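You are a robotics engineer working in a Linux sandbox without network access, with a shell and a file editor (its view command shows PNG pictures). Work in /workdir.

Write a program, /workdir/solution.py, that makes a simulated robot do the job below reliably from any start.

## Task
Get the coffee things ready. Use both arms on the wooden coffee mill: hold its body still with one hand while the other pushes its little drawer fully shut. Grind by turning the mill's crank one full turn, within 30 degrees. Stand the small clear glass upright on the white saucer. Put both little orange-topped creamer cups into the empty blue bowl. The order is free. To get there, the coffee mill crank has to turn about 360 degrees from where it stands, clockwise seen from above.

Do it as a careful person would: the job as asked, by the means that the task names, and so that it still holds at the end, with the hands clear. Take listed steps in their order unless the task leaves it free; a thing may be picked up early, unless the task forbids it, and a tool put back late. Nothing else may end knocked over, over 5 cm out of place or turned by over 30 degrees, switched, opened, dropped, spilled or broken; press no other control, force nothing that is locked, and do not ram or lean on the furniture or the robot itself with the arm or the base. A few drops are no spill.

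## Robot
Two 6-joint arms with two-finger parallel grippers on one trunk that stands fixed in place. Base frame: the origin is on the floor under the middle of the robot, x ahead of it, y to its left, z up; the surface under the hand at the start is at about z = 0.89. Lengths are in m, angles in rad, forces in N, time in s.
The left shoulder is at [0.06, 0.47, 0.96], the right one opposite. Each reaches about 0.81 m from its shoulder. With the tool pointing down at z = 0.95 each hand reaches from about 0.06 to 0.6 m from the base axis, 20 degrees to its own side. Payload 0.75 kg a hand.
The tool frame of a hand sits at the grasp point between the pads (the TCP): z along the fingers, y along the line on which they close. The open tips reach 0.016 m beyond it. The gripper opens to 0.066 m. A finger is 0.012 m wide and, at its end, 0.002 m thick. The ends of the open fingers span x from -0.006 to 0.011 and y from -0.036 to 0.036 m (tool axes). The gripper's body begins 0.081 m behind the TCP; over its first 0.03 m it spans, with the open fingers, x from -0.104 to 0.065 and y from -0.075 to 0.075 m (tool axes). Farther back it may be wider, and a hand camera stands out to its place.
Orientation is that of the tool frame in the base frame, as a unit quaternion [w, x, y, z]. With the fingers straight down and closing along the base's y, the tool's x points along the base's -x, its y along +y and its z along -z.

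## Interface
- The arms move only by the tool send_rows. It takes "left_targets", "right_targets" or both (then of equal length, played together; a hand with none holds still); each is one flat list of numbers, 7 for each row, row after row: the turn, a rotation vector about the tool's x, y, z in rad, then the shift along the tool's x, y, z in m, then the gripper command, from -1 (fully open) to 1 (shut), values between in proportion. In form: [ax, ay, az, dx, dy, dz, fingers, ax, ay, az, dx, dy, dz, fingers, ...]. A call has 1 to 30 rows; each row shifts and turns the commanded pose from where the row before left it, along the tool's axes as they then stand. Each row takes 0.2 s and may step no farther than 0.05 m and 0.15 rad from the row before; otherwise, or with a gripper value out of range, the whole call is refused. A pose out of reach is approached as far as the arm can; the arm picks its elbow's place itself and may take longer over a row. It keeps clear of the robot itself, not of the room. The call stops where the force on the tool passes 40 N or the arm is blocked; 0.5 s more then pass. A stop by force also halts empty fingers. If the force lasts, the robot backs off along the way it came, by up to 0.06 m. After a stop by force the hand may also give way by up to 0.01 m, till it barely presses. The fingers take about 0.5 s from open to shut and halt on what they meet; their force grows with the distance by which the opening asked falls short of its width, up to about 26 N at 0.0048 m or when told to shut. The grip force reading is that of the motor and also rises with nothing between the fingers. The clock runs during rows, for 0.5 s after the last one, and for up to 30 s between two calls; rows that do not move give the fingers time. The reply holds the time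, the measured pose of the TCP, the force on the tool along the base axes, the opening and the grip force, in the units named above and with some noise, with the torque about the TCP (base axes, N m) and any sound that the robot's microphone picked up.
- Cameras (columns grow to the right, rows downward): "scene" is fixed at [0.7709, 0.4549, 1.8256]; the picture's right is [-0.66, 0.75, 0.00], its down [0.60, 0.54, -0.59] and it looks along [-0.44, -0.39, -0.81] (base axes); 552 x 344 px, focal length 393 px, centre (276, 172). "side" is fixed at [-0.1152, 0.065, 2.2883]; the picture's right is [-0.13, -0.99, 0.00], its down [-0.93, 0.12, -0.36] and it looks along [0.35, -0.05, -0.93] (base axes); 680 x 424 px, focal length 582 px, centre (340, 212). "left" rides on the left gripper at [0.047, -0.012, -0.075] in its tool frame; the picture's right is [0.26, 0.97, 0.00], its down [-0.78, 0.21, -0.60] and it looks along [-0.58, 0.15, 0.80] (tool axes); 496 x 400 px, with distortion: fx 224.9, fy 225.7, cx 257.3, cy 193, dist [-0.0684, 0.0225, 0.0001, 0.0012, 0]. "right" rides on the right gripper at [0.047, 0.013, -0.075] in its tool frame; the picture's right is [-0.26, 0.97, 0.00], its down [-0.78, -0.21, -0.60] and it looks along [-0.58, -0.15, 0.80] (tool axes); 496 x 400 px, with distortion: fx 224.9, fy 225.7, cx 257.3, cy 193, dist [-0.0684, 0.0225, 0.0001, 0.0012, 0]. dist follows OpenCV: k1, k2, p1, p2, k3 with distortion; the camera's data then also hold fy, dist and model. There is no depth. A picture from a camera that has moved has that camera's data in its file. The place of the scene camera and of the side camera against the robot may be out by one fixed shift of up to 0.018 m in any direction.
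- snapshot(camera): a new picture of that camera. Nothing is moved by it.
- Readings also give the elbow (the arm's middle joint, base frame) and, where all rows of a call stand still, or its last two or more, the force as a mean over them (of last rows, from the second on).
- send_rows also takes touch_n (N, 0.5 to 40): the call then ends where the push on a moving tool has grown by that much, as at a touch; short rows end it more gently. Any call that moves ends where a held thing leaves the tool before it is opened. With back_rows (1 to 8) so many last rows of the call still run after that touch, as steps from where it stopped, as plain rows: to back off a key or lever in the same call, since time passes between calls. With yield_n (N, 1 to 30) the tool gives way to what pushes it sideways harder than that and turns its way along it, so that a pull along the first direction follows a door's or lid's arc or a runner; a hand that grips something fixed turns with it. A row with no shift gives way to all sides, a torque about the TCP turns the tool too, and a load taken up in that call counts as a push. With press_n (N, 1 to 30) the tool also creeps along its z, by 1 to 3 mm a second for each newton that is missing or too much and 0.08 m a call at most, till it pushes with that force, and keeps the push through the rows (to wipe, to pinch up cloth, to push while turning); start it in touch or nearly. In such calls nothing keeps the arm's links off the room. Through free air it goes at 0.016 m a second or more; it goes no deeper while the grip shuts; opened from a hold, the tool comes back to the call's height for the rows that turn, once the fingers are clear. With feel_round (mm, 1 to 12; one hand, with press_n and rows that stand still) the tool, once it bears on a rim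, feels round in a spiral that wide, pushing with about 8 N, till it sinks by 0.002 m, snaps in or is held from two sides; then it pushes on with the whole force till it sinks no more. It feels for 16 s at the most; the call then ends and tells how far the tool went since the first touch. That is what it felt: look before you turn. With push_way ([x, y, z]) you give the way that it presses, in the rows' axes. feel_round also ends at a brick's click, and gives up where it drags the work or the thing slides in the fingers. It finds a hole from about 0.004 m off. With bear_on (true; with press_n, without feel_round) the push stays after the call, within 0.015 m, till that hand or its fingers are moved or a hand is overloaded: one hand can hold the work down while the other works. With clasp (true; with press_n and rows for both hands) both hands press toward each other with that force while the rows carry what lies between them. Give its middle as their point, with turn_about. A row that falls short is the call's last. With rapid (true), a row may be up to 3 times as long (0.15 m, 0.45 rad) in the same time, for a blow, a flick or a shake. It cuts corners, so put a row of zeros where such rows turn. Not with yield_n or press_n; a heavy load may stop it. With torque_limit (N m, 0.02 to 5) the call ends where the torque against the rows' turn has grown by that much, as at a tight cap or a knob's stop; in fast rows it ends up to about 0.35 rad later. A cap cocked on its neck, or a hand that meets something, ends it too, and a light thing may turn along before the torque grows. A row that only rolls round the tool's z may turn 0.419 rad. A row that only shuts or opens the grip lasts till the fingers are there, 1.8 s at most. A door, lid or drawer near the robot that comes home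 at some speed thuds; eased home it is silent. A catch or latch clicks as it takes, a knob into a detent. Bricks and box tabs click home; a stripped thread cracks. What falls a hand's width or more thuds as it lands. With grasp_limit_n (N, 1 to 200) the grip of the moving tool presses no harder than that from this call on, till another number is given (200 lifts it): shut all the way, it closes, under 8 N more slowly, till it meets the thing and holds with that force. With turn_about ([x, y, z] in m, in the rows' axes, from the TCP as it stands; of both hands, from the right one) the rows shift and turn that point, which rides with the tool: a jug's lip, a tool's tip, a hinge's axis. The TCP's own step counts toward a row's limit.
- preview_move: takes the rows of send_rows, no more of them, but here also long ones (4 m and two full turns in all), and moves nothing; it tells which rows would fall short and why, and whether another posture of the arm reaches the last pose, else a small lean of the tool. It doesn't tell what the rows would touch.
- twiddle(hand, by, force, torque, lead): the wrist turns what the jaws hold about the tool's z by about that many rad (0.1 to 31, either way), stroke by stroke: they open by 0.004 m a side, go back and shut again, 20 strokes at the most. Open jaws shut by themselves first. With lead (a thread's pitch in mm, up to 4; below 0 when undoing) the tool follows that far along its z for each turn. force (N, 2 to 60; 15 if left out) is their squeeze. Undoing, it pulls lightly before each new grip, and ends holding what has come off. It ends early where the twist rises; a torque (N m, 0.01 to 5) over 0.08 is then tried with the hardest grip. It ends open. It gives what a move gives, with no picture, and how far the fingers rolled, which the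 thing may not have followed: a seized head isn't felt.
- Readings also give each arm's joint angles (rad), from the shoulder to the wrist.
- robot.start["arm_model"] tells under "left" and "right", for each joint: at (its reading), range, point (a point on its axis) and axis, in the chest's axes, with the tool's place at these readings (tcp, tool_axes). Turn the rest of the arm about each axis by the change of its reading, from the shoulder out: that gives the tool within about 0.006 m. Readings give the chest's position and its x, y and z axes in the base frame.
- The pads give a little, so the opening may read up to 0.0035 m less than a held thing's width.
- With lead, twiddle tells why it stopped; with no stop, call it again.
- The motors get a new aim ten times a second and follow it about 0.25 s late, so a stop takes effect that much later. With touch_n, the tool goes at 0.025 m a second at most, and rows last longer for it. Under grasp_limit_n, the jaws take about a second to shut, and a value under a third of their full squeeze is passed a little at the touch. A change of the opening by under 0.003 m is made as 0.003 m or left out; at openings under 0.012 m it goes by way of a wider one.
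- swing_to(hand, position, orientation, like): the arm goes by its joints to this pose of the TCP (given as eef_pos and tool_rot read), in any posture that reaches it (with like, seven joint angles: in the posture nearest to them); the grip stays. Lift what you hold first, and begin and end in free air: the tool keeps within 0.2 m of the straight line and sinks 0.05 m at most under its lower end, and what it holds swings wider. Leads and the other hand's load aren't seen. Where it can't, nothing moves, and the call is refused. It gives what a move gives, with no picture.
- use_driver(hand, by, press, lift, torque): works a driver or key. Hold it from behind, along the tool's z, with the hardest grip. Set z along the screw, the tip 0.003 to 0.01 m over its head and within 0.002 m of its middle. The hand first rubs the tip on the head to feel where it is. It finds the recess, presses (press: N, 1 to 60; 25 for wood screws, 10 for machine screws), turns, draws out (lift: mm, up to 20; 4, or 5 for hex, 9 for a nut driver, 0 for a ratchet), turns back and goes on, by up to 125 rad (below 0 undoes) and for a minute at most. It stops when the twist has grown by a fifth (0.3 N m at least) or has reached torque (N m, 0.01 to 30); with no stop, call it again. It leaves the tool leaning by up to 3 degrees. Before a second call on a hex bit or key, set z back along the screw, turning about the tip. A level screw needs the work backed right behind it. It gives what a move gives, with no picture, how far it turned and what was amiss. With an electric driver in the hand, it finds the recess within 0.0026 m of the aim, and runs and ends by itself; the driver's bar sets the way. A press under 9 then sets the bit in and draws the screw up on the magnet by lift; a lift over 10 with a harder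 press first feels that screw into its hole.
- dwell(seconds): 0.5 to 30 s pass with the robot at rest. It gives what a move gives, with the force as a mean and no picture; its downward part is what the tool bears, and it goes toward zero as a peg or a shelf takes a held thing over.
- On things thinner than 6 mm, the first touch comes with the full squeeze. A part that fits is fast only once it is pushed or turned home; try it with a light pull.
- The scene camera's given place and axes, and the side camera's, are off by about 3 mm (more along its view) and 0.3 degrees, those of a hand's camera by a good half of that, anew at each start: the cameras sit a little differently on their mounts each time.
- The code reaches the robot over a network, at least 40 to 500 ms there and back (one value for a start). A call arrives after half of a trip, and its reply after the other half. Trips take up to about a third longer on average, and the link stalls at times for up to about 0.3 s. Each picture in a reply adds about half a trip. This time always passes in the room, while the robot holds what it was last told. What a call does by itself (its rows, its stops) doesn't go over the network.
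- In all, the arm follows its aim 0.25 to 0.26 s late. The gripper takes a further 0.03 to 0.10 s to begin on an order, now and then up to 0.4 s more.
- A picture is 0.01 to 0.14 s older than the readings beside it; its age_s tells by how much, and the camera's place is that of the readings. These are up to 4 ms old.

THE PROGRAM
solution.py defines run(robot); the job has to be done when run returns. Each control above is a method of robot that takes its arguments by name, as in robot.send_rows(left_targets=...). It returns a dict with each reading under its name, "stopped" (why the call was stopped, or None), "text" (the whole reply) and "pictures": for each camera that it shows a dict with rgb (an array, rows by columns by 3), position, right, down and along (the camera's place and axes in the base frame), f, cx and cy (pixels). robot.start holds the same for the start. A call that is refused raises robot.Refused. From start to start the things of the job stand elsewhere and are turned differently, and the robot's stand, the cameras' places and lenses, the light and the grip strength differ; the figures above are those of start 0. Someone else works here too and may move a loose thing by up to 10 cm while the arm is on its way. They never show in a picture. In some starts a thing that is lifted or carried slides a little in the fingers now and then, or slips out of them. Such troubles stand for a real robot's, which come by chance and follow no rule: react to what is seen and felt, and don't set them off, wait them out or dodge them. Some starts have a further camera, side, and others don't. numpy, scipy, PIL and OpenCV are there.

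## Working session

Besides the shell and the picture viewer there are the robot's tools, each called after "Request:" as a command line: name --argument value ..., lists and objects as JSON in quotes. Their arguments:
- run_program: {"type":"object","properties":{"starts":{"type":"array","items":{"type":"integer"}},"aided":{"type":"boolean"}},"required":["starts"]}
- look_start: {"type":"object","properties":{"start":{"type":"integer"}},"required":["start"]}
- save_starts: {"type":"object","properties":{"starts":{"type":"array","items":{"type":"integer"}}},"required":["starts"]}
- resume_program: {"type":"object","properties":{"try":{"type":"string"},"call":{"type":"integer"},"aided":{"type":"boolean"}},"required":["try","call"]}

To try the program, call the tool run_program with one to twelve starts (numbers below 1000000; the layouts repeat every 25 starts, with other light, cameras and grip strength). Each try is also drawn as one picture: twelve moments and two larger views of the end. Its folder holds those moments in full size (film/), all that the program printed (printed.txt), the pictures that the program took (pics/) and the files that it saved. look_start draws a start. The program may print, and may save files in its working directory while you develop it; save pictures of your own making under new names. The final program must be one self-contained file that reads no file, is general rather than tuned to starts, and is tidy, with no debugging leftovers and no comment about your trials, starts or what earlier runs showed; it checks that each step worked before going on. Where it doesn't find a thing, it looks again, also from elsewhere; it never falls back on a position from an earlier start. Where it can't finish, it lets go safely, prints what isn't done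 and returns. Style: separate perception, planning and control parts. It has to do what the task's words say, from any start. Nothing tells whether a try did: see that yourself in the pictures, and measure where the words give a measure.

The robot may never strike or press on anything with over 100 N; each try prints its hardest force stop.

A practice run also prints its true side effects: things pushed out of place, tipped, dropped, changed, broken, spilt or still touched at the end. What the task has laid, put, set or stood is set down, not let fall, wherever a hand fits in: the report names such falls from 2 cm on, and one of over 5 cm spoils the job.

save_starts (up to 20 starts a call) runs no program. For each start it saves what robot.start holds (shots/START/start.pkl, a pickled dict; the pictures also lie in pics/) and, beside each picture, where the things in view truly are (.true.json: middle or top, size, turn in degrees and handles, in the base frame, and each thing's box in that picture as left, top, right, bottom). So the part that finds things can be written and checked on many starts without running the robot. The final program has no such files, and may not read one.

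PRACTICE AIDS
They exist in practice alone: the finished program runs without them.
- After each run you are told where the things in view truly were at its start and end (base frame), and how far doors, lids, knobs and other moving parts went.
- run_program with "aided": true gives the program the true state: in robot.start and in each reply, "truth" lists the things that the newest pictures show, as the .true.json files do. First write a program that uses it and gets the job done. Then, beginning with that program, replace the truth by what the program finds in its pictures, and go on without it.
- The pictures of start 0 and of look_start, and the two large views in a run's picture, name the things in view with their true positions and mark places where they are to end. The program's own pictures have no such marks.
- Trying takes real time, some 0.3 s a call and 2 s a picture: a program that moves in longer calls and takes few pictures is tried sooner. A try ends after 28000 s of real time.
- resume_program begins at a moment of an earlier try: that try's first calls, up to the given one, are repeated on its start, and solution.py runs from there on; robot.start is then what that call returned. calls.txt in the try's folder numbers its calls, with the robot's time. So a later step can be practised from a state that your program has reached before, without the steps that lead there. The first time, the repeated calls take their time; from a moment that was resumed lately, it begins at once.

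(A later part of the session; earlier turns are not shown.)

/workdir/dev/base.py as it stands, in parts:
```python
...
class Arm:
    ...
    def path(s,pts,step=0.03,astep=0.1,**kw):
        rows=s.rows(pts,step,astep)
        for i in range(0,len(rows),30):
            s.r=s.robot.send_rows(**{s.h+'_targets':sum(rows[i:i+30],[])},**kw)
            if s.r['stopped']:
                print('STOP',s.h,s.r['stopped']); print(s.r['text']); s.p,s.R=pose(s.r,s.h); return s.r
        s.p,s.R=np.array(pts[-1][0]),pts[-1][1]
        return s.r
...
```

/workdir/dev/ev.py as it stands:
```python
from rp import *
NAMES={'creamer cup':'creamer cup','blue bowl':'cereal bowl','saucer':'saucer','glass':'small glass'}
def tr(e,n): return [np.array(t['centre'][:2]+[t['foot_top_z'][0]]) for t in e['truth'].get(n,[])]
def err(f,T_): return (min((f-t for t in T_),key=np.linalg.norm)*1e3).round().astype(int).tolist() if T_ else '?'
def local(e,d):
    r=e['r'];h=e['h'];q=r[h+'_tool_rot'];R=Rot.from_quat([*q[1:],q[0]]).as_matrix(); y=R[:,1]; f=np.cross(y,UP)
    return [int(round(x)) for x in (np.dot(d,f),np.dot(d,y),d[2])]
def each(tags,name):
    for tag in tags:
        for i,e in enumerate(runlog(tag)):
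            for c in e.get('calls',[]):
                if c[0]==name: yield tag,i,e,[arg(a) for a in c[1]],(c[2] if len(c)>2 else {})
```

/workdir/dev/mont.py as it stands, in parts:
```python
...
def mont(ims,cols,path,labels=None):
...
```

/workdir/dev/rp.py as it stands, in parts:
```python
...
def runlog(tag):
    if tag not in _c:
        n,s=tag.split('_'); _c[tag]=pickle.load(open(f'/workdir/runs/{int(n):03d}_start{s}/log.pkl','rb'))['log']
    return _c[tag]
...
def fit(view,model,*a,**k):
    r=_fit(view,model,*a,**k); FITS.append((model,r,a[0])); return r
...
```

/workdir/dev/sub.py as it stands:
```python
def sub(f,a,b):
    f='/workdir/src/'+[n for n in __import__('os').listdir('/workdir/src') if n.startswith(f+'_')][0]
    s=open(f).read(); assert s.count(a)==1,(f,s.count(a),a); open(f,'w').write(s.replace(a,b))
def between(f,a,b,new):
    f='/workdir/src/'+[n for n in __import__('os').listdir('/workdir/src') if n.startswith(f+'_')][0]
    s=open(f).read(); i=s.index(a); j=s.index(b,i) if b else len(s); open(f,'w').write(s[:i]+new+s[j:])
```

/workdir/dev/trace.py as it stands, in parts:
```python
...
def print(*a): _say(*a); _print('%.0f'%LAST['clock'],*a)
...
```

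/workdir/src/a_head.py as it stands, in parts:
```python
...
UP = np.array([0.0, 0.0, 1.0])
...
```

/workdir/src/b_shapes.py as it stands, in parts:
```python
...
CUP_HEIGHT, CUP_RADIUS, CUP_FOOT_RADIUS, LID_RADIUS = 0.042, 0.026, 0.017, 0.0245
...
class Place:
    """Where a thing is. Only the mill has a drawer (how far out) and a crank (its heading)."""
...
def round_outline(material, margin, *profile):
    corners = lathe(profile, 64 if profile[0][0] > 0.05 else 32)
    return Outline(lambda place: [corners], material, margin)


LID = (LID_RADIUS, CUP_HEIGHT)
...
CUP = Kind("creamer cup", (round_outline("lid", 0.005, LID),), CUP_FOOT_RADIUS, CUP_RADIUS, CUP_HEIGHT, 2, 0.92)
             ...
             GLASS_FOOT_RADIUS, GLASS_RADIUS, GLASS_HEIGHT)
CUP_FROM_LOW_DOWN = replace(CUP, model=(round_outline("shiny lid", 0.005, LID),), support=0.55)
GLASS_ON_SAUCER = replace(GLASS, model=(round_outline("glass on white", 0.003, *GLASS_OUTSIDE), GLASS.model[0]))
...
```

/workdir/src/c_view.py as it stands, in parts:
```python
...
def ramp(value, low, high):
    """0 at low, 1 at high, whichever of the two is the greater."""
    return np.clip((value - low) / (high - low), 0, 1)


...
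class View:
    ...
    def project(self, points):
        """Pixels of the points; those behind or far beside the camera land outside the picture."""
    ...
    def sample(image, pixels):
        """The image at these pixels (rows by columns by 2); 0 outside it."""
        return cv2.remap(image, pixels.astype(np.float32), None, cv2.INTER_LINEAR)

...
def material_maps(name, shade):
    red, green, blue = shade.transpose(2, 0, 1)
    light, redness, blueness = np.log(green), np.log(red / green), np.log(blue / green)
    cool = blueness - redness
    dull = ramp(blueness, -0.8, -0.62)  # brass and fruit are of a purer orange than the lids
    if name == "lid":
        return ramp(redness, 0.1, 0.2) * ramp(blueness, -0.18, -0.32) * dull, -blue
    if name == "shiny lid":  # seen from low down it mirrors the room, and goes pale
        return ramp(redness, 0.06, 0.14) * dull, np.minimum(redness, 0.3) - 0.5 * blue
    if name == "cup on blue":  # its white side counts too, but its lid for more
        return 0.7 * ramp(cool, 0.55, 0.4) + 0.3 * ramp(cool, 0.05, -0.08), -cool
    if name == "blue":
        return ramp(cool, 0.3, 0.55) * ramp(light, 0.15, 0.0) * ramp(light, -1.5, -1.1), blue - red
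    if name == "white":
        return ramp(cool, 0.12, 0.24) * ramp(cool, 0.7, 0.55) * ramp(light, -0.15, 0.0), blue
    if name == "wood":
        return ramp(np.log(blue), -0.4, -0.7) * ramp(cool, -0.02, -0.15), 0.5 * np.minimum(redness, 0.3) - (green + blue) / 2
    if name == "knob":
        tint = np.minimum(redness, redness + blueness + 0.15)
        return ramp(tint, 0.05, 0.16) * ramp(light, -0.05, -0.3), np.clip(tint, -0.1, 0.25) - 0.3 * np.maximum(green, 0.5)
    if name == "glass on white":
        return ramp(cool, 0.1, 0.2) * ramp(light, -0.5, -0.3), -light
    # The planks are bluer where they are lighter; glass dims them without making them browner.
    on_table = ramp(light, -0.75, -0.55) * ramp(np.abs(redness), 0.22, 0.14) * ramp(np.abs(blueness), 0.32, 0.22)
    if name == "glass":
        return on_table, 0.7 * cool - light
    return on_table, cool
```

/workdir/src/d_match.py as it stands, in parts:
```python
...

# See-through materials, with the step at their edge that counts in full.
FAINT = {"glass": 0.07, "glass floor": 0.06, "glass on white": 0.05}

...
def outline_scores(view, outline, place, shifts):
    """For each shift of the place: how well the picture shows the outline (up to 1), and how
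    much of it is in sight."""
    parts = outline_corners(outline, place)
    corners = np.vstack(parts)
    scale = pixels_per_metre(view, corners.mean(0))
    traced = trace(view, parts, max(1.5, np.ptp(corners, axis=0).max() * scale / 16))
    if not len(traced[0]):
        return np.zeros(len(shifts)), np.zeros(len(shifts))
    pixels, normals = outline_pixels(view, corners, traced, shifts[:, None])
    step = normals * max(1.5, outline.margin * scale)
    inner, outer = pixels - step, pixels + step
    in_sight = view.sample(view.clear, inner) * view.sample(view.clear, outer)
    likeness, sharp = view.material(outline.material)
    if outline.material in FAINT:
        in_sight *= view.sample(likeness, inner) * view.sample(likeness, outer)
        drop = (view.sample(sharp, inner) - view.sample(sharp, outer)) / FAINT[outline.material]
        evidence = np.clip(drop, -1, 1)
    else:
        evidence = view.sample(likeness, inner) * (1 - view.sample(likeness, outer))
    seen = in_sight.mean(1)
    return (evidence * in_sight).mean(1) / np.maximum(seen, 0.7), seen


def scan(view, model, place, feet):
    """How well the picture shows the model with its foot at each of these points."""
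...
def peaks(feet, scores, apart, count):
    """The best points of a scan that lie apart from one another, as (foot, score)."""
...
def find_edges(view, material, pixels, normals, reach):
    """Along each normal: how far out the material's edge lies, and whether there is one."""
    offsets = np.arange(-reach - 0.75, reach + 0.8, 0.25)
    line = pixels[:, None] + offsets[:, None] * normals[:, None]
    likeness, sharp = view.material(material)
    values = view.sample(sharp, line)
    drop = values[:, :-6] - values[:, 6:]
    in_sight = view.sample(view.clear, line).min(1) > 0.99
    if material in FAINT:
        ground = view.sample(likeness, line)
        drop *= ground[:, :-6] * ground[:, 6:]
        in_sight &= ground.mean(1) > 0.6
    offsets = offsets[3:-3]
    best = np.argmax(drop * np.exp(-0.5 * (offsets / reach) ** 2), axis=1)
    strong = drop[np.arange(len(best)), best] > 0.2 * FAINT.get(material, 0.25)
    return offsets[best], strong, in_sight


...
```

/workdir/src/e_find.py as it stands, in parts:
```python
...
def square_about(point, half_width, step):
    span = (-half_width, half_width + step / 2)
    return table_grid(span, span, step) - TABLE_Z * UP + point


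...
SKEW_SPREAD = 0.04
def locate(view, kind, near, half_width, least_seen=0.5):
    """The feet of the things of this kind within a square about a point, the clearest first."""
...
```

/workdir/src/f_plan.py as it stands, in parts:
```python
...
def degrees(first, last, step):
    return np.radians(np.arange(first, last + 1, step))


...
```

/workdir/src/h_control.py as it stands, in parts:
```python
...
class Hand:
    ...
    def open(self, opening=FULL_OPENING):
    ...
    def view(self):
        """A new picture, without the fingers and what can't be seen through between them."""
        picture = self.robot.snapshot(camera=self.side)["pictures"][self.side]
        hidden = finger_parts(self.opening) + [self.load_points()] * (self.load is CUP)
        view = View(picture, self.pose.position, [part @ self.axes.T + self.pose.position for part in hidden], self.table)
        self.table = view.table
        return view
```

Request:
run_program --starts '[7,11,23,9,17,22]' --aided true

```text
start 7: the program ran to its end; ended at 122 s after 71 calls; force stops 0; side effects: none; picture: runs/019_start7/film.png
truly, at the start (base frame, m): hand coffee mill middle [0.402, -0.1, 0.981], turned -150.0 degrees; coffee mill drawer middle [0.368, -0.041, 0.924], slid to 0.06 (shut 0.0, open 0.08); coffee mill crank middle [0.352, -0.129, 1.103], turned to -0.0 degrees (shut 0.0, open 360.0); small glass middle [0.33, -0.38, 0.935], turned 171.0 degrees; saucer middle [0.502, -0.3, 0.902], turned -90.0 degrees; creamer cup middle [0.332, 0.246, 0.911], turned 109.0 degrees; cereal bowl middle [0.628, -0.015, 0.92], turned 15.0 degrees; creamer cup middle [0.288, 0.104, 0.911], turned 8.0 degrees; basting brush middle [0.565, -0.586, 0.897], turned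 90.0 degrees; coffee mill hopper middle [0.402, -0.1, 1.011], turned 90.0 degrees; cream jug middle [0.646, -0.35, 0.955], turned -90.0 degrees
truly, at the end (base frame, m): hand coffee mill middle [0.402, -0.1, 0.981], turned -150.0 degrees; coffee mill drawer middle [0.368, -0.041, 0.924], slid to 0.06 (shut 0.0, open 0.08); coffee mill crank middle [0.352, -0.129, 1.103], turned to -0.0 degrees (shut 0.0, open 360.0); small glass middle [0.33, -0.38, 0.935], turned 171.0 degrees; saucer middle [0.502, -0.3, 0.902], turned -90.0 degrees; creamer cup middle [0.64, -0.026, 0.918], turned 134.0 degrees; cereal bowl middle [0.628, -0.015, 0.92], turned 14.0 degrees; creamer cup middle [0.603, 0.001, 0.928], turned -5.0 degrees; basting brush middle [0.565, -0.586, 0.897], turned 90.0 degrees; coffee mill hopper middle [0.402, -0.1, 1.011], turned 90.0 degrees; cream jug middle [0.646, -0.35, 0.955], turned -90.0 degrees
truly, parts that move: coffee mill drawer slides from 0 (shut) to 80 (open) mm: 60 at the start, 60 to 60 on the way, 60 at the end; coffee mill crank turns from 0 (shut) to 360 (open) degrees: -0 at the start, -0 to -0 on the way, -0 at the end; thermometer button slides from 0 (shut) to 4 (open) mm: -0 at the start, -0 to -0 on the way, -0 at the end

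start 11: the program ran to its end; ended at 46 s after 32 calls; force stops 0; side effects: none; picture: runs/019_start11/film.png
truly, at the start (base frame, m): hand coffee mill middle [0.549, -0.05, 0.981], turned -150.0 degrees; coffee mill drawer middle [0.515, 0.009, 0.924], slid to 0.06 (shut 0.0, open 0.08); coffee mill crank middle [0.499, -0.079, 1.103], turned to -0.0 degrees (shut 0.0, open 360.0); small glass middle [0.427, -0.251, 0.935], turned 56.0 degrees; saucer middle [0.626, -0.267, 0.902], turned 174.0 degrees; creamer cup middle [0.647, 0.324, 0.911], turned -63.0 degrees; cereal bowl middle [0.738, 0.152, 0.92], turned -178.0 degrees; creamer cup middle [0.405, 0.307, 0.911], turned -29.0 degrees; basting brush middle [0.565, -0.536, 0.897], turned 90.0 degrees; oil dish middle [0.565, -0.71, 0.908], turned 90.0 degrees
truly, at the end (base frame, m): hand coffee mill middle [0.549, -0.05, 0.981], turned -150.0 degrees; coffee mill drawer middle [0.515, 0.009, 0.924], slid to 0.06 (shut 0.0, open 0.08); coffee mill crank middle [0.499, -0.079, 1.103], turned to -0.0 degrees (shut 0.0, open 360.0); small glass middle [0.427, -0.251, 0.935], turned 56.0 degrees; saucer middle [0.626, -0.267, 0.902], turned 174.0 degrees; creamer cup middle [0.647, 0.324, 0.911], turned -63.0 degrees; cereal bowl middle [0.738, 0.152, 0.92], turned -178.0 degrees; creamer cup middle [0.405, 0.307, 0.911], turned -29.0 degrees; probe thermometer middle [0.77, 0.338, 0.899], turned 90.0 degrees; thermometer button middle [0.77, 0.256, 0.912], slid to -0.0 (shut 0.0, open 0.004); basting brush middle [0.565, -0.536, 0.897], turned 90.0 degrees; coffee mill hopper middle [0.549, -0.05, 1.011], turned 90.0 degrees; mixing bowl middle [0.99, 0.28, 0.933], turned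 90.0 degrees; oil dish middle [0.565, -0.71, 0.908], turned 90.0 degrees
truly, parts that move: coffee mill drawer slides from 0 (shut) to 80 (open) mm: 60 at the start, 60 to 60 on the way, 60 at the end; coffee mill crank turns from 0 (shut) to 360 (open) degrees: -0 at the start, -0 to -0 on the way, -0 at the end; thermometer button slides from 0 (shut) to 4 (open) mm: -0 at the start, -0 to -0 on the way, -0 at the end; kitchen scale tare button slides from 0 (shut) to 2 (open) mm: -0 at the start, -0 to -0 on the way, -0 at the end
19 Setback the creamer cup is no longer in front of the hand
32 Setback the creamer cup is no longer in front of the hand
46 Setback the creamer cup is no longer in front of the hand

start 23: the program ran to its end; ended at 102 s after 84 calls; force stops 0; side effects: none; picture: runs/019_start23/film.png
truly, at the start (base frame, m): hand coffee mill middle [0.508, -0.05, 0.981], turned -150.0 degrees; coffee mill drawer middle [0.474, 0.009, 0.924], slid to 0.06 (shut 0.0, open 0.08); coffee mill crank middle [0.458, -0.079, 1.103], turned to -0.0 degrees (shut 0.0, open 360.0); small glass middle [0.495, -0.306, 0.935], turned 90.0 degrees; saucer middle [0.608, -0.25, 0.902], turned -90.0 degrees; creamer cup middle [0.447, 0.304, 0.911], turned 57.0 degrees; cereal bowl middle [0.746, 0.2, 0.92], turned 12.0 degrees; creamer cup middle [0.459, 0.121, 0.911], turned -172.0 degrees
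truly, at the end (base frame, m): hand coffee mill middle [0.508, -0.05, 0.981], turned -150.0 degrees; coffee mill drawer middle [0.474, 0.009, 0.924], slid to 0.06 (shut 0.0, open 0.08); coffee mill crank middle [0.458, -0.079, 1.103], turned to -0.0 degrees (shut 0.0, open 360.0); small glass middle [0.495, -0.306, 0.935], turned 90.0 degrees; saucer middle [0.608, -0.25, 0.902], turned -90.0 degrees; creamer cup middle [0.76, 0.196, 0.917], turned 86.0 degrees; cereal bowl middle [0.746, 0.2, 0.92], turned 14.0 degrees; creamer cup middle [0.713, 0.211, 0.949], turned -123.0 degrees
truly, parts that move: coffee mill drawer slides from 0 (shut) to 80 (open) mm: 60 at the start, 60 to 60 on the way, 60 at the end; coffee mill crank turns from 0 (shut) to 360 (open) degrees: -0 at the start, -0 to -0 on the way, -0 at the end; thermometer button slides from 0 (shut) to 4 (open) mm: -0 at the start, -0 to -0 on the way, -0 at the end; kitchen scale tare button slides from 0 (shut) to 2 (open) mm: -0 at the start, -0 to -0 on the way, -0 at the end
57 Setback the creamer cup is no longer in front of the hand

start 9: the program ran to its end; ended at 107 s after 69 calls; force stops 0; side effects: none; picture: runs/019_start9/film.png
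truly, at the start (base frame, m): hand coffee mill middle [0.582, -0.1, 0.981], turned -150.0 degrees; coffee mill drawer middle [0.548, -0.041, 0.924], slid to 0.06 (shut 0.0, open 0.08); coffee mill crank middle [0.532, -0.129, 1.103], turned to -0.0 degrees (shut 0.0, open 360.0); small glass middle [0.461, -0.257, 0.935], turned -9.0 degrees; saucer middle [0.64, -0.386, 0.902], turned 85.0 degrees; creamer cup middle [0.643, 0.271, 0.911], turned -86.0 degrees; cereal bowl middle [0.689, 0.128, 0.92], turned -129.0 degrees; creamer cup middle [0.462, 0.076, 0.911], turned -154.0 degrees; basting brush middle [0.615, -0.586, 0.897], turned 90.0 degrees
truly, at the end (base frame, m): hand coffee mill middle [0.582, -0.1, 0.981], turned -150.0 degrees; coffee mill drawer middle [0.548, -0.041, 0.924], slid to 0.06 (shut 0.0, open 0.08); coffee mill crank middle [0.532, -0.129, 1.103], turned to -0.0 degrees (shut 0.0, open 360.0); small glass middle [0.461, -0.257, 0.935], turned -9.0 degrees; saucer middle [0.64, -0.386, 0.902], turned 85.0 degrees; creamer cup middle [0.643, 0.271, 0.911], turned -86.0 degrees; cereal bowl middle [0.689, 0.128, 0.92], turned -129.0 degrees; creamer cup middle [0.701, 0.122, 0.917], turned -138.0 degrees; probe thermometer middle [0.82, 0.288, 0.899], turned 90.0 degrees; thermometer button middle [0.82, 0.206, 0.912], slid to -0.0 (shut 0.0, open 0.004); coffee mill hopper middle [0.582, -0.1, 1.011], turned 90.0 degrees; basting brush middle [0.615, -0.586, 0.897], turned 90.0 degrees
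truly, parts that move: coffee mill drawer slides from 0 (shut) to 80 (open) mm: 60 at the start, 60 to 60 on the way, 60 at the end; coffee mill crank turns from 0 (shut) to 360 (open) degrees: -0 at the start, -0 to -0 on the way, -0 at the end; thermometer button slides from 0 (shut) to 4 (open) mm: -0 at the start, -0 to -0 on the way, -0 at the end; kitchen scale tare button slides from 0 (shut) to 2 (open) mm: -0 at the start, -0 to -0 on the way, -0 at the end
67 Setback the creamer cup is no longer in front of the hand
86 Setback the creamer cup is no longer in front of the hand
106 Setback the creamer cup is no longer in front of the hand

start 17: the program ran to its end; ended at 107 s after 68 calls; force stops 0; side effects: none; picture: runs/019_start17/film.png
truly, at the start (base frame, m): hand coffee mill middle [0.45, -0.012, 0.981], turned -150.0 degrees; coffee mill drawer middle [0.416, 0.047, 0.924], slid to 0.06 (shut 0.0, open 0.08); coffee mill crank middle [0.4, -0.041, 1.103], turned to -0.0 degrees (shut 0.0, open 360.0); small glass middle [0.328, -0.203, 0.935], turned 88.0 degrees; saucer middle [0.52, -0.3, 0.902], turned 76.0 degrees; creamer cup middle [0.553, 0.281, 0.911], turned -66.0 degrees; cereal bowl middle [0.693, 0.081, 0.92], turned 70.0 degrees; creamer cup middle [0.314, 0.152, 0.911], turned -67.0 degrees; basting brush middle [0.565, -0.536, 0.897], turned 90.0 degrees; oil dish middle [0.565, -0.71, 0.908], turned 90.0 degrees
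truly, at the end (base frame, m): hand coffee mill middle [0.45, -0.012, 0.981], turned -150.0 degrees; coffee mill drawer middle [0.416, 0.047, 0.924], slid to 0.06 (shut 0.0, open 0.08); coffee mill crank middle [0.4, -0.041, 1.103], turned to -0.0 degrees (shut 0.0, open 360.0); small glass middle [0.328, -0.203, 0.935], turned 88.0 degrees; saucer middle [0.52, -0.3, 0.902], turned 76.0 degrees; creamer cup middle [0.66, 0.1, 0.951], turned -93.0 degrees; cereal bowl middle [0.692, 0.081, 0.92], turned 68.0 degrees; creamer cup middle [0.7, 0.077, 0.917], turned -18.0 degrees; basting brush middle [0.565, -0.536, 0.897], turned 90.0 degrees; oil dish middle [0.565, -0.71, 0.908], turned 90.0 degrees
truly, parts that move: coffee mill drawer slides from 0 (shut) to 80 (open) mm: 60 at the start, 60 to 60 on the way, 60 at the end; coffee mill crank turns from 0 (shut) to 360 (open) degrees: -0 at the start, -0 to -0 on the way, -0 at the end; thermometer button slides from 0 (shut) to 4 (open) mm: -0 at the start, -0 to -0 on the way, -0 at the end; kitchen scale tare button slides from 0 (shut) to 2 (open) mm: -0 at the start, -0 to -0 on the way, -0 at the end

start 22: the program ran to its end; ended at 85 s after 68 calls; force stops 0; side effects: none; picture: runs/019_start22/film.png
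truly, at the start (base frame, m): hand coffee mill middle [0.532, 0.05, 0.981], turned -150.0 degrees; coffee mill drawer middle [0.498, 0.109, 0.924], slid to 0.06 (shut 0.0, open 0.08); coffee mill crank middle [0.482, 0.021, 1.103], turned to -0.0 degrees (shut 0.0, open 360.0); small glass middle [0.396, -0.156, 0.935], turned -156.0 degrees; saucer middle [0.599, -0.157, 0.902], turned -106.0 degrees; creamer cup middle [0.407, 0.413, 0.911], turned 66.0 degrees; cereal bowl middle [0.748, 0.189, 0.92], turned -28.0 degrees; creamer cup middle [0.305, 0.367, 0.911], turned 85.0 degrees; basting brush middle [0.565, -0.436, 0.897], turned 90.0 degrees; oil dish middle [0.565, -0.61, 0.908], turned 90.0 degrees
truly, at the end (base frame, m): hand coffee mill middle [0.532, 0.05, 0.981], turned -150.0 degrees; coffee mill drawer middle [0.498, 0.109, 0.924], slid to 0.06 (shut 0.0, open 0.08); coffee mill crank middle [0.482, 0.021, 1.103], turned to -0.0 degrees (shut 0.0, open 360.0); small glass middle [0.396, -0.156, 0.935], turned -156.0 degrees; saucer middle [0.599, -0.157, 0.902], turned -106.0 degrees; creamer cup middle [0.763, 0.185, 0.918], turned 96.0 degrees; cereal bowl middle [0.748, 0.189, 0.92], turned -28.0 degrees; creamer cup middle [0.722, 0.2, 0.928], turned 80.0 degrees; basting brush middle [0.565, -0.436, 0.897], turned 90.0 degrees; oil dish middle [0.565, -0.61, 0.908], turned 90.0 degrees
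truly, parts that move: coffee mill drawer slides from 0 (shut) to 80 (open) mm: 60 at the start, 60 to 60 on the way, 60 at the end; coffee mill crank turns from 0 (shut) to 360 (open) degrees: -0 at the start, -0 to -0 on the way, -0 at the end; thermometer button slides from 0 (shut) to 4 (open) mm: -0 at the start, -0 to -0 on the way, -0 at the end; kitchen scale tare button slides from 0 (shut) to 2 (open) mm: -0 at the start, -0 to -0 on the way, -0 at the end
```

```bash
cd /workdir; for s in 7 23 17 22; do echo == $s; grep -E "plan|tcp|shut" runs/019_start$s/trace.txt | cut -c8-150; done; cd dev; grep -n "creamer" ../runs/019_start11/trace.txt ../runs/019_start9/trace.txt ../runs/019_start23/trace.txt | cut -c9-90
```

```text
== 7
 shut left 0.0467 tilt 45 z 30
    plan tilt 45->60 [-3.  2. 61.] [-3.  2. 61.]
    hover tcp [-43, -1, 100] aim [-43, -3, 101] [([-42, 1, 97], 16)] bowl 0
    w47 tcp [-1, -2, 71] aim [-1, -4, 72] [([-2, -1, 67], 16)] bowl 0
    w47 tcp [-1, -2, 55] aim [-2, -6, 53] [([-1, -1, 51], 16)] bowl 0
    w47 tcp [0, -2, 54] aim [-2, -6, 53] [([-1, -1, 51], 16)] bowl 0
    w56 tcp [0, -2, 54] aim [-1, -6, 53] [([8, -1, 27], 0)] bowl 0
    w56 tcp [-26, -2, 112] aim [-26, -2, 119] [([8, -1, 27], 0)] bowl 0
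4 shut left 0.0469 tilt 45 z 29
5    plan tilt 45->55 [-39.  33.  95.] [-27.  23.  75.]
5    hover tcp [-43, 1, 102] aim [-43, -4, 101] [([8, -1, 27], 0), ([-44, 2, 97], 11)] bowl 0
5    w47 tcp [-47, 0, 102] aim [-49, -3, 106] [([8, -1, 27], 0), ([-47, 1, 97], 11)] bowl 0
5    w47 tcp [-50, -3, 86] aim [-50, -7, 90] [([8, -1, 29], 2), ([-53, -2, 80], 5)] bowl 2
5    w47 tcp [-32, -4, 73] aim [-33, -6, 70] [([8, -1, 31], 5), ([-44, -2, 70], 22)] bowl 5
5    w56 tcp [-35, -4, 72] aim [-36, -7, 70] [([16, 0, 28], 4), ([-29, -4, 38], 21)] bowl 0
5    w56 tcp [-59, -5, 135] aim [-60, -4, 139] [([16, 0, 28], 4), ([-29, -4, 38], 21)] bowl 0
== 23
 shut left 0.0473 tilt 45 z 42
    plan tilt 45->60 [ 1. -0. 61.] [ 1. -0. 61.]
    hover tcp [-40, 25, 100] aim [-42, 26, 98] [([-39, -1, 97], 22)] bowl 0
    w48 tcp [4, 24, 69] aim [5, 26, 68] [([4, -1, 65], 21)] bowl 0
    w48 tcp [6, 27, 53] aim [5, 28, 48] [([6, 1, 50], 22)] bowl 0
    w48 tcp [6, 27, 53] aim [5, 28, 48] [([6, 1, 50], 22)] bowl 0
    w55 tcp [6, 28, 53] aim [5, 28, 48] [([14, 1, 27], 0)] bowl 0
    w55 tcp [-19, 29, 113] aim [-20, 28, 118] [([13, 2, 27], 0)] bowl 0
2 shut left 0.0472 tilt 45 z 33
3    plan tilt 45->50 [-45.  16.  90.] [-31.  11.  70.]
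3    hover tcp [-43, 3, 102] aim [-44, 5, 101] [([13, 2, 27], 0), ([-43, -17, 101], 10)] bowl 0
3    w47 tcp [-48, 18, 87] aim [-46, 20, 98] [([13, 2, 27], 0), ([-48, -3, 86], 8)] bowl 0
3    w47 tcp [-46, 19, 87] aim [-45, 22, 89] [([13, 2, 27], 0), ([-46, -2, 86], 9)] bowl 0
3    w47 tcp [-30, 20, 71] aim [-30, 22, 69] [([13, 2, 27], 0), ([-30, -1, 70], 9)] bowl 0
3    w56 tcp [-30, 20, 71] aim [-30, 22, 69] [([15, 1, 27], 0), ([-35, -1, 59], 32)] bowl 0
3    w56 tcp [-52, 21, 136] aim [-53, 20, 140] [([15, 1, 27], 0), ([-35, -1, 59], 32)] bowl 0
== 17
 shut left 0.0469 tilt 45 z 33
    plan tilt 45->60 [-3.  2. 61.] [-3.  2. 61.]
    hover tcp [-46, -4, 106] aim [-46, -6, 106] [([-44, 0, 92], 15)] bowl 0
    w47 tcp [-5, -4, 79] aim [-4, -5, 79] [([-3, -1, 65], 14)] bowl 0
    w47 tcp [-4, -4, 61] aim [-4, -5, 59] [([-2, 0, 47], 14)] bowl 0
    w47 tcp [-4, -4, 61] aim [-4, -5, 59] [([-2, 0, 47], 14)] bowl 0
    w55 tcp [-3, -4, 61] aim [-3, -5, 59] [([8, 1, 27], 0)] bowl 0
    w56 tcp [-28, -4, 119] aim [-29, -4, 126] [([8, 1, 27], 0)] bowl 0
4 shut left 0.0469 tilt 45 z 34
5    plan tilt 45->55 [-43.  27.  95.] [-30.  19.  75.]
5    hover tcp [-45, -4, 106] aim [-45, -5, 105] [([-42, 0, 92], 10), ([8, 1, 27], 0)] bowl 0
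5    w47 tcp [-50, -4, 107] aim [-52, -4, 113] [([-48, 0, 93], 9), ([8, 1, 27], 0)] bowl 0
5    w47 tcp [-51, -4, 93] aim [-52, -5, 99] [([-52, -1, 79], 1), ([8, 1, 29], 3)] bowl 3
5    w46 tcp [-37, -4, 85] aim [-38, -5, 79] [([-46, 0, 74], 20), ([7, 1, 28], 2)] bowl 2
5    w55 tcp [-38, -4, 85] aim [-38, -4, 79] [([-38, 0, 61], 49), ([9, 1, 27], 0)] bowl 0
5    w55 tcp [-62, -4, 146] aim [-62, -4, 152] [([-37, -1, 61], 49), ([9, 1, 27], 0)] bowl 0
== 22
 shut left 0.0466 tilt 45 z 31
    plan tilt 45->60 [-4.  1. 61.] [-4.  1. 61.]
    hover tcp [-44, 3, 107] aim [-44, 0, 107] [([-37, 6, 96], 14)] bowl 0
    w47 tcp [-6, 0, 79] aim [-5, -1, 79] [([-1, 3, 68], 14)] bowl 0
    w47 tcp [-5, -1, 59] aim [-4, -2, 59] [([0, 2, 48], 14)] bowl 0
    w47 tcp [-5, -1, 59] aim [-4, -2, 59] [([0, 2, 48], 14)] bowl 0
    w56 tcp [-5, -1, 59] aim [-4, -2, 59] [([11, 2, 27], 0)] bowl 0
    w56 tcp [-30, -2, 121] aim [-31, -1, 124] [([11, 2, 27], 0)] bowl 0
4 shut left 0.0464 tilt 45 z 33
5    plan tilt 45->55 [-47.  19.  95.] [-33.  14.  75.]
5    hover tcp [-45, -3, 109] aim [-45, 0, 107] [([11, 2, 27], 0), ([-42, -1, 97], 10)] bowl 0
5    w46 tcp [-50, -2, 112] aim [-52, -2, 113] [([11, 2, 27], 0), ([-48, 0, 101], 10)] bowl 0
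5    w47 tcp [-52, -3, 91] aim [-51, -1, 94] [([11, 2, 30], 5), ([-53, -1, 78], 4)] bowl 5
5    w46 tcp [-36, -2, 78] aim [-35, -1, 74] [([11, 2, 31], 6), ([-44, -1, 69], 24)] bowl 6
5    w56 tcp [-39, -3, 77] aim [-39, -1, 74] [([15, 2, 28], 4), ([-28, 0, 38], 20)] bowl 0
5    w56 tcp [-64, -2, 141] aim [-64, -3, 145] [([15, 2, 28], 4), ([-28, 0, 38], 20)] bowl 0
019_start11/trace.txt:5:  14 #5 creamer cup [[3, 1, 0]]
019_start11/trace.txt:6:  17 #6 creamer cup []
019_start11/trace.txt:7:  19 #6 Setback the creamer cup is no longer in front of t
019_start11/trace.txt:12:  27 #10 creamer cup [[3, 0, 0]]
019_start11/trace.txt:13:  30 #11 creamer cup []
019_start11/trace.txt:14:  32 #11 Setback the creamer cup is no longer in front of
019_start11/trace.txt:19:  40 #15 creamer cup [[3, 1, 1]]
019_start11/trace.txt:20:  43 #16 creamer cup []
019_start11/trace.txt:21:  46 #16 Setback the creamer cup is no longer in front of
019_start9/trace.txt:5:  15 #5 creamer cup [[1, 0, -1]]
019_start9/trace.txt:6:  20 #6 creamer cup [[-1, 2, 0]]
019_start9/trace.txt:7:  22 #7 creamer cup [[0, 0, 1]]
019_start9/trace.txt:21:  56 #12 creamer cup [[1, 5, 0]]
019_start9/trace.txt:22:  62 #13 creamer cup [[-1, 2, 2]]
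019_start9/trace.txt:23:  64 #14 creamer cup []
019_start9/trace.txt:24:  67 #14 Setback the creamer cup is no longer in front of 
019_start9/trace.txt:29:  76 #18 creamer cup [[1, 2, 1]]
019_start9/trace.txt:30:  82 #19 creamer cup [[-1, 2, 3]]
019_start9/trace.txt:31:  83 #20 creamer cup []
019_start9/trace.txt:32:  86 #20 Setback the creamer cup is no longer in front of 
019_start9/trace.txt:37:  95 #24 creamer cup [[1, 3, 1]]
019_start9/trace.txt:38: 102 #25 creamer cup [[-1, 2, 2]]
019_start9/trace.txt:39: 103 #26 creamer cup []
019_start9/trace.txt:40: 106 #26 Setback the creamer cup is no longer in front of 
019_start23/trace.txt:5:  12 #5 creamer cup [[-8, -4, -6]]
019_start23/trace.txt:6:  16 #6 creamer cup [[7, -2, 7]]
019_start23/trace.txt:7:  18 #7 creamer cup [[7, 1, 7]]
019_start23/trace.txt:22:  48 #13 creamer cup [[-6, 4, -5]]
019_start23/trace.txt:23:  53 #14 creamer cup [[20, 10, -3]]
019_start23/trace.txt:24:  55 #15 creamer cup []
019_start23/trace.txt:25:  57 #15 Setback the creamer cup is no longer in front of
019_start23/trace.txt:30:  65 #19 creamer cup [[-11, 8, -1]]
019_start23/trace.txt:31:  66 #20 creamer cup [[-8, 5, -4]]
019_start23/trace.txt:32:  73 #21 creamer cup [[6, 6, -3]]
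019_start23/trace.txt:33:  74 #22 creamer cup [[7, 7, -1]]
```

```bash
cd /workdir/dev; python rp.py 3 0.95 19_11:6 19_9:13,14 19_23:14,15,21
```

```text
19_11 6 [('locate', False)] [('0.56 1.00', [7.2, 9.2, -0.0], [-29.0, 8.0, 20.0])]
19_9 13 [('locate', True)] [('0.84 1.00', [1.7, 0.0, -0.2], [0.0, -0.0, 2.0])]
19_9 14 [('locate', False)] []
19_23 14 [('locate', True)] [('0.73 1.00', [1.7, -3.2, 0.1], [-0.0, -0.0, 2.0])]
19_23 15 [('locate', False)] [('0.51 0.82', [4.3, -3.2, -0.1], [-10.0, 8.0, 9.0])]
19_23 21 [('locate', True)] [('0.71 1.00', [1.7, -2.9, 0.0], [-2.0, 4.0, 1.0])]
```

View /workdir/dev/m.png

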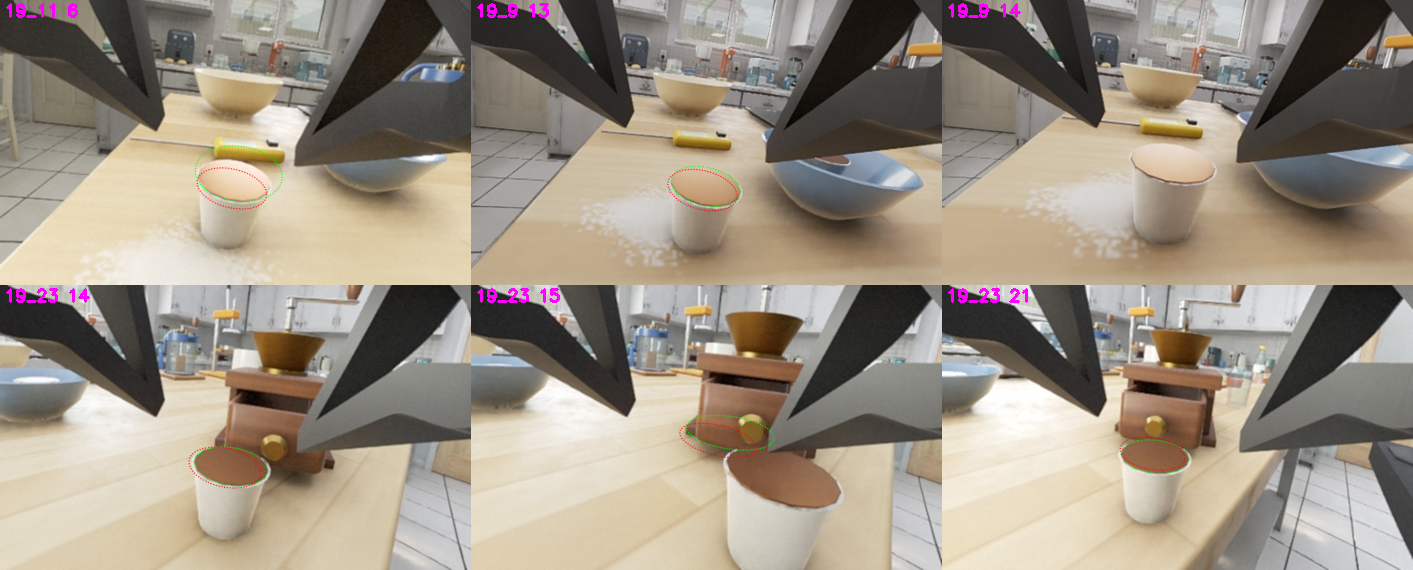

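```bash
cd /workdir/dev; python - <<'E'
from sub import *
sub('c','''    if name == "cup on blue":''','''    if name == "cup":  # its side is greyer than the planks, its lid redder
        return np.ones_like(cool), np.minimum(np.maximum(cool, 1.5 * redness), 0.35)
    if name == "cup on blue":''')
sub('d','''# See-through materials, with the step at their edge that counts in full.
FAINT = {"glass": 0.07,''','''# Materials that show only by the step at their edge, with the step that counts in full.
FAINT = {"cup": 0.15, "glass": 0.07,''')
sub('b','''CUP_FROM_LOW_DOWN = replace(CUP, model=(round_outline("shiny lid", 0.005, LID),), support=0.55)''',
'''CUP_FROM_LOW_DOWN = replace(CUP, support=0.55, model=(round_outline("cup", 0.004, (CUP_FOOT_RADIUS, 0), LID),
                                                      round_outline("shiny lid", 0.005, LID)))''')
E
cat > t28.py <<'E'
from ev import *
import os
tags=[os.path.basename(d).replace('start','') for d in sorted(glob.glob('/workdir/runs/0[12]*_*')) if int(os.path.basename(d)[:3])>=15]
OLD=replace(CUP,model=(round_outline("shiny lid", 0.005, LID),),support=.55)
rows=[]
for tag,i,e,a,k in each(tags,'locate'):
    kind,near,hw=a
    if kind is not CUP_FROM_LOW_DOWN: continue
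    v=hv(e); feet = square_about(near, hw, min(0.004, hw / 10))
    foot,score=peaks(feet, scan(v, kind.model, Place(near), feet), 1.4 * kind.radius, 1)[0]
    f=fit(v, kind.model, Place(foot), [0.03, 0.03, 0.006, 0, 0, 0], skew_spread=SKEW_SPREAD)
    o=locate(v,OLD,near,hw); Tt=tr(e,'creamer cup')
    d=local(e,(f.place.foot-o[0])*1e3) if o else None
    rows.append((tag,i,round(float(score),2),round(f.support,2),round(float(np.degrees(np.linalg.norm(f.skew))),1),err(f.place.foot,Tt),d))
A=np.array([r[2:5] for r in rows]); print(len(rows),'score/support/skew pct',np.percentile(A,[0,5,50,95,100],axis=0).T)
D=np.array([r[6] for r in rows if r[6]]); print('diff to old median',np.median(D,0),'mad',np.median(abs(D-np.median(D,0)),0))
for r in rows:
    if r[2]<.45 or r[3]<.62 or r[4]>5.5 or r[6] is None or np.abs(r[6]).max()>5: print(r)
E
python t28.py
```

```text
113 score/support/skew pct [[ 0.05   0.206  0.65   0.79   0.86 ]
 [ 0.     0.206  0.71   0.87   0.93 ]
 [ 0.     0.4    2.     4.3   11.6  ]]
diff to old median [0. 0. 0.] mad [0. 0. 1.]
('015_3', 5, 0.51, 0.58, 0.3, [-10, -11, -1], [0, 0, 0])
('015_3', 17, 0.51, 0.57, 0.4, [-10, -12, -1], [0, 0, 0])
('016_3', 5, 0.55, 0.58, 0.4, [-10, -12, -1], [0, 0, 0])
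('016_3', 10, 0.6, 0.57, 1.7, [-8, -10, 3], [0, 0, 0])
('016_6', 10, 0.37, 0.34, 7.1, [-6, -12, -3], [4, -14, -1])
('016_9', 9, 0.44, 0.68, 1.1, [0, 1, 2], [1, 0, 0])
('016_9', 10, 0.33, 0.23, 3.5, [-22, 23, -6], [-26, 14, -9])
('017_11', 4, 0.24, 0.47, 9.2, [-14, 58, 22], None)
('017_11', 5, 0.22, 0.62, 8.7, [6, 44, 13], None)
('017_11', 10, 0.48, 0.57, 11.6, [21, -11, 1], [25, 5, 0])
('017_23', 4, 0.42, 0.81, 4.2, [6, -2, 7], [-1, -1, 1])
('017_3', 5, 0.56, 0.6, 0.4, [-10, -12, -1], [0, 0, 0])
('017_3', 10, 0.58, 0.56, 3.7, [-3, 5, 4], [0, 0, 0])
('017_7', 4, 0.18, 0.0, 0.0, [-17, -11, -4], [-15, -19, -5])
('017_7', 5, 0.17, 0.21, 2.4, [14, -4, 13], None)
('018_10', 4, 0.05, 0.0, 0.0, [57, 71, -2], None)
('018_11', 4, 0.2, 0.11, 3.4, [-18, 28, 0], None)
('018_23', 4, 0.36, 0.81, 4.2, [6, -2, 7], [-1, -1, 1])
('019_11', 6, 0.21, 0.54, 2.0, [-2, 0, 7], None)
('019_11', 11, 0.2, 0.54, 2.2, [-2, 1, 7], None)
('019_11', 16, 0.26, 0.54, 2.1, [-4, 1, 9], None)
('019_17', 7, 0.48, 0.53, 1.6, [-2, -2, -3], [1, 0, -1])
('019_23', 6, 0.19, 0.82, 4.3, [6, -2, 8], [-1, -1, 1])
('019_23', 15, 0.23, 0.27, 3.8, [56, -14, -7], None)
('019_23', 21, 0.54, 0.6, 2.9, [4, 7, -1], [-1, -1, 2])
('019_23', 22, 0.58, 0.55, 3.3, [6, 8, 0], [-1, 0, 1])
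('019_9', 13, 0.31, 0.16, 3.2, [14, 23, -26], [8, 25, -28])
('019_9', 14, 0.24, 0.25, 1.7, [-2, 35, 2], None)
('019_9', 19, 0.31, 0.2, 4.1, [-23, 14, -5], [-24, 5, -7])
('019_9', 20, 0.24, 0.22, 1.7, [-4, 34, 4], None)
('019_9', 25, 0.3, 0.19, 2.9, [-21, 16, -7], [-24, 7, -9])
('019_9', 26, 0.23, 0.24, 1.6, [-1, 35, 2], None)
```

```bash
cd /workdir/dev; cat > t29.py <<'E'
from ev import *
ims=[];labs=[]
for tag,i in [('16_6',10),('16_9',10),('17_11',4),('17_11',10),('17_7',4),('17_7',5),('18_11',4),('19_11',6),('19_23',6),('19_23',15),('19_9',14),('16_3',5)]:
    e=runlog(tag)[i]; v=hv(e); near=[c for c in e['calls'] if c[0]=='locate'][0][1][1]
    c=v.project(near+.025*UP).round().astype(int); cr=lambda m:np.pad(m,((100,100),(100,100))+((0,0),)*(m.ndim-2))[c[1]+30:c[1]+170,c[0]+35:c[0]+165][::-1,::-1]
    sh=cv2.GaussianBlur(v.rgb,(0,0),.7)/v.table; r,g,b=sh.transpose(2,0,1); cool=np.log(b/r); red=np.log(r/g)
    gray=lambda m:np.repeat((np.clip(m,0,1)*255).astype(np.uint8)[...,None],3,2)
    ims.append(cv2.resize(np.hstack([cr(e['pic']['rgb']),cr(gray(cool*1.2+.5)),cr(gray(red*2+.4))]),None,fx=1.2,fy=1.2)); labs.append(f'{tag} {i} {v.table.round()}')
mont(ims,3,'/workdir/dev/m.png',labs)
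E
python t29.py
```

```text
(no output)
```

View /workdir/dev/m.png

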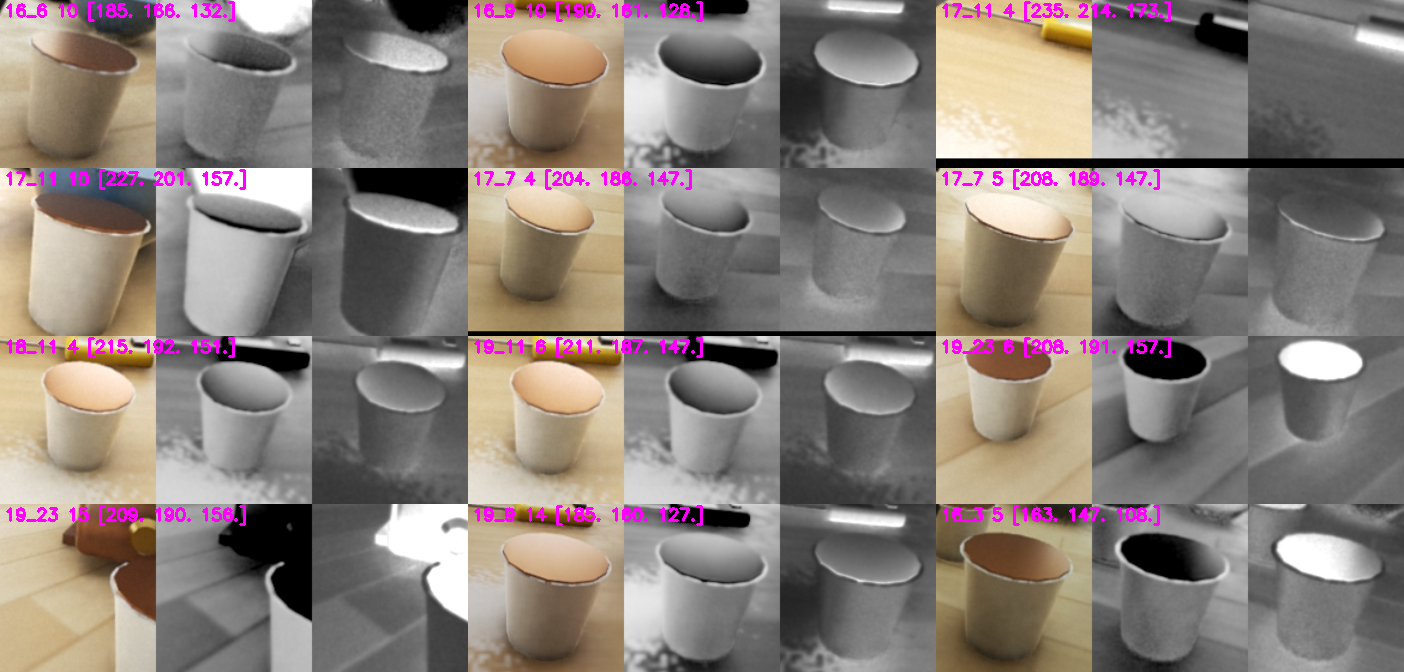

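```bash
cd /workdir/dev; python - <<'E'
from sub import *
sub('c','''    if name == "cup":  # its side is greyer than the planks, its lid redder
        return np.ones_like(cool), np.minimum(np.maximum(cool, 1.5 * redness), 0.35)
''','''    if name == "anything":
        return np.ones_like(cool), np.dstack([light, 1.5 * cool, 2 * redness])
''')
sub('c','''        return ramp(redness, 0.06, 0.14) * dull, np.minimum(redness, 0.3) - 0.5 * blue
''','''        return np.ones_like(cool), np.minimum(redness, 0.25)
''')
sub('d','''FAINT = {"cup": 0.15, "glass": 0.07, "glass floor": 0.06, "glass on white": 0.05}
''','''FAINT = {"anything": 0.25, "shiny lid": 0.07, "glass": 0.07, "glass floor": 0.06, "glass on white": 0.05}


def drop_between(inner, outer):
    """How far a sharp map falls, or, if it has several channels, how far it changes in any way."""
    return inner - outer if inner.ndim == 2 else np.linalg.norm(inner - outer, axis=2)
''')
sub('d',"drop = (view.sample(sharp, inner) - view.sample(sharp, outer)) / FAINT[outline.material]","drop = drop_between(view.sample(sharp, inner), view.sample(sharp, outer)) / FAINT[outline.material]")
sub('d',"drop = values[:, :-6] - values[:, 6:]","drop = drop_between(values[:, :-6], values[:, 6:])")
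sub('b','''(round_outline("cup", 0.004, (CUP_FOOT_RADIUS, 0), LID),
                                                      round_outline("shiny lid", 0.005, LID)))''','''(
    round_outline("shiny lid", 0.002, LID),
    round_outline("anything", 0.002, (CUP_FOOT_RADIUS, 0), (CUP_RADIUS - 0.0005, CUP_HEIGHT))))''')
s=open('t28.py').read()
s=s.replace("o=locate(v,OLD,near,hw);","o=None;").replace("d=local(e,(f.place.foot-o[0])*1e3) if o else None","d=local(e,(f.place.foot-near)*1e3)")
s=s.replace("r[2]<.45 or r[3]<.62 or r[4]>5.5 or r[6] is None or np.abs(r[6]).max()>5","r[2]<.6 or r[3]<.7 or r[4]>5 or np.abs(r[6]).max()>9")
s=s.replace("foot,score=peaks(feet, scan(v, kind.model, Place(near), feet), 1.4 * kind.radius, 1)[0]","foot,score=(peaks(feet, scan(v, kind.model, Place(near), feet), 1.4 * kind.radius, 1) or [(near,0)])[0]")
open('t28.py','w').write(s)
E
python t28.py
```

```text
113 score/support/skew pct [[ 0.17   0.57   0.94   0.99   1.   ]
 [ 0.18   0.696  0.87   0.92   0.94 ]
 [ 0.5    0.8    2.1    4.7   11.6  ]]
diff to old median [-1.  0.  2.] mad [1. 1. 1.]
('017_11', 4, 0.42, 0.39, 11.6, [-24, 74, 27], [6, -16, 26])
('017_11', 5, 0.52, 0.57, 8.2, [7, 43, 12], [11, -16, -5])
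('017_23', 4, 0.57, 0.88, 3.6, [5, -1, 9], [5, 7, 14])
('017_23', 12, 0.74, 0.88, 6.5, [-1, 15, -6], [6, 10, 2])
('017_23', 13, 0.94, 0.85, 6.0, [-1, 15, -6], [0, 0, 4])
('017_23', 17, 0.93, 0.9, 5.1, [-1, 9, 1], [0, -1, 8])
('017_7', 5, 0.57, 0.64, 3.1, [3, 0, 1], [-1, -1, 1])
('018_10', 4, 0.17, 0.18, 2.3, [50, 65, -12], [-4, 19, -10])
('018_23', 4, 0.57, 0.89, 3.5, [5, -1, 9], [5, 7, 14])
('019_11', 11, 0.66, 0.69, 2.7, [-3, 0, 6], [-5, -1, 6])
('019_23', 6, 0.3, 0.88, 3.5, [5, -2, 9], [5, 12, 15])
('019_23', 15, 0.5, 0.47, 4.4, [58, -16, -9], [29, -9, -7])
('019_23', 21, 0.75, 0.77, 3.5, [4, 8, 0], [3, 11, 4])
('019_7', 6, 0.96, 0.92, 2.2, [-6, -2, -3], [1, -10, 1])
('019_7', 13, 1.0, 0.92, 2.6, [-6, 2, -4], [0, -11, 1])
('019_9', 14, 0.59, 0.75, 1.3, [-3, 2, 3], [-1, 0, 1])
('019_9', 26, 0.58, 0.72, 1.5, [-2, 2, 3], [-1, -1, 1])
```

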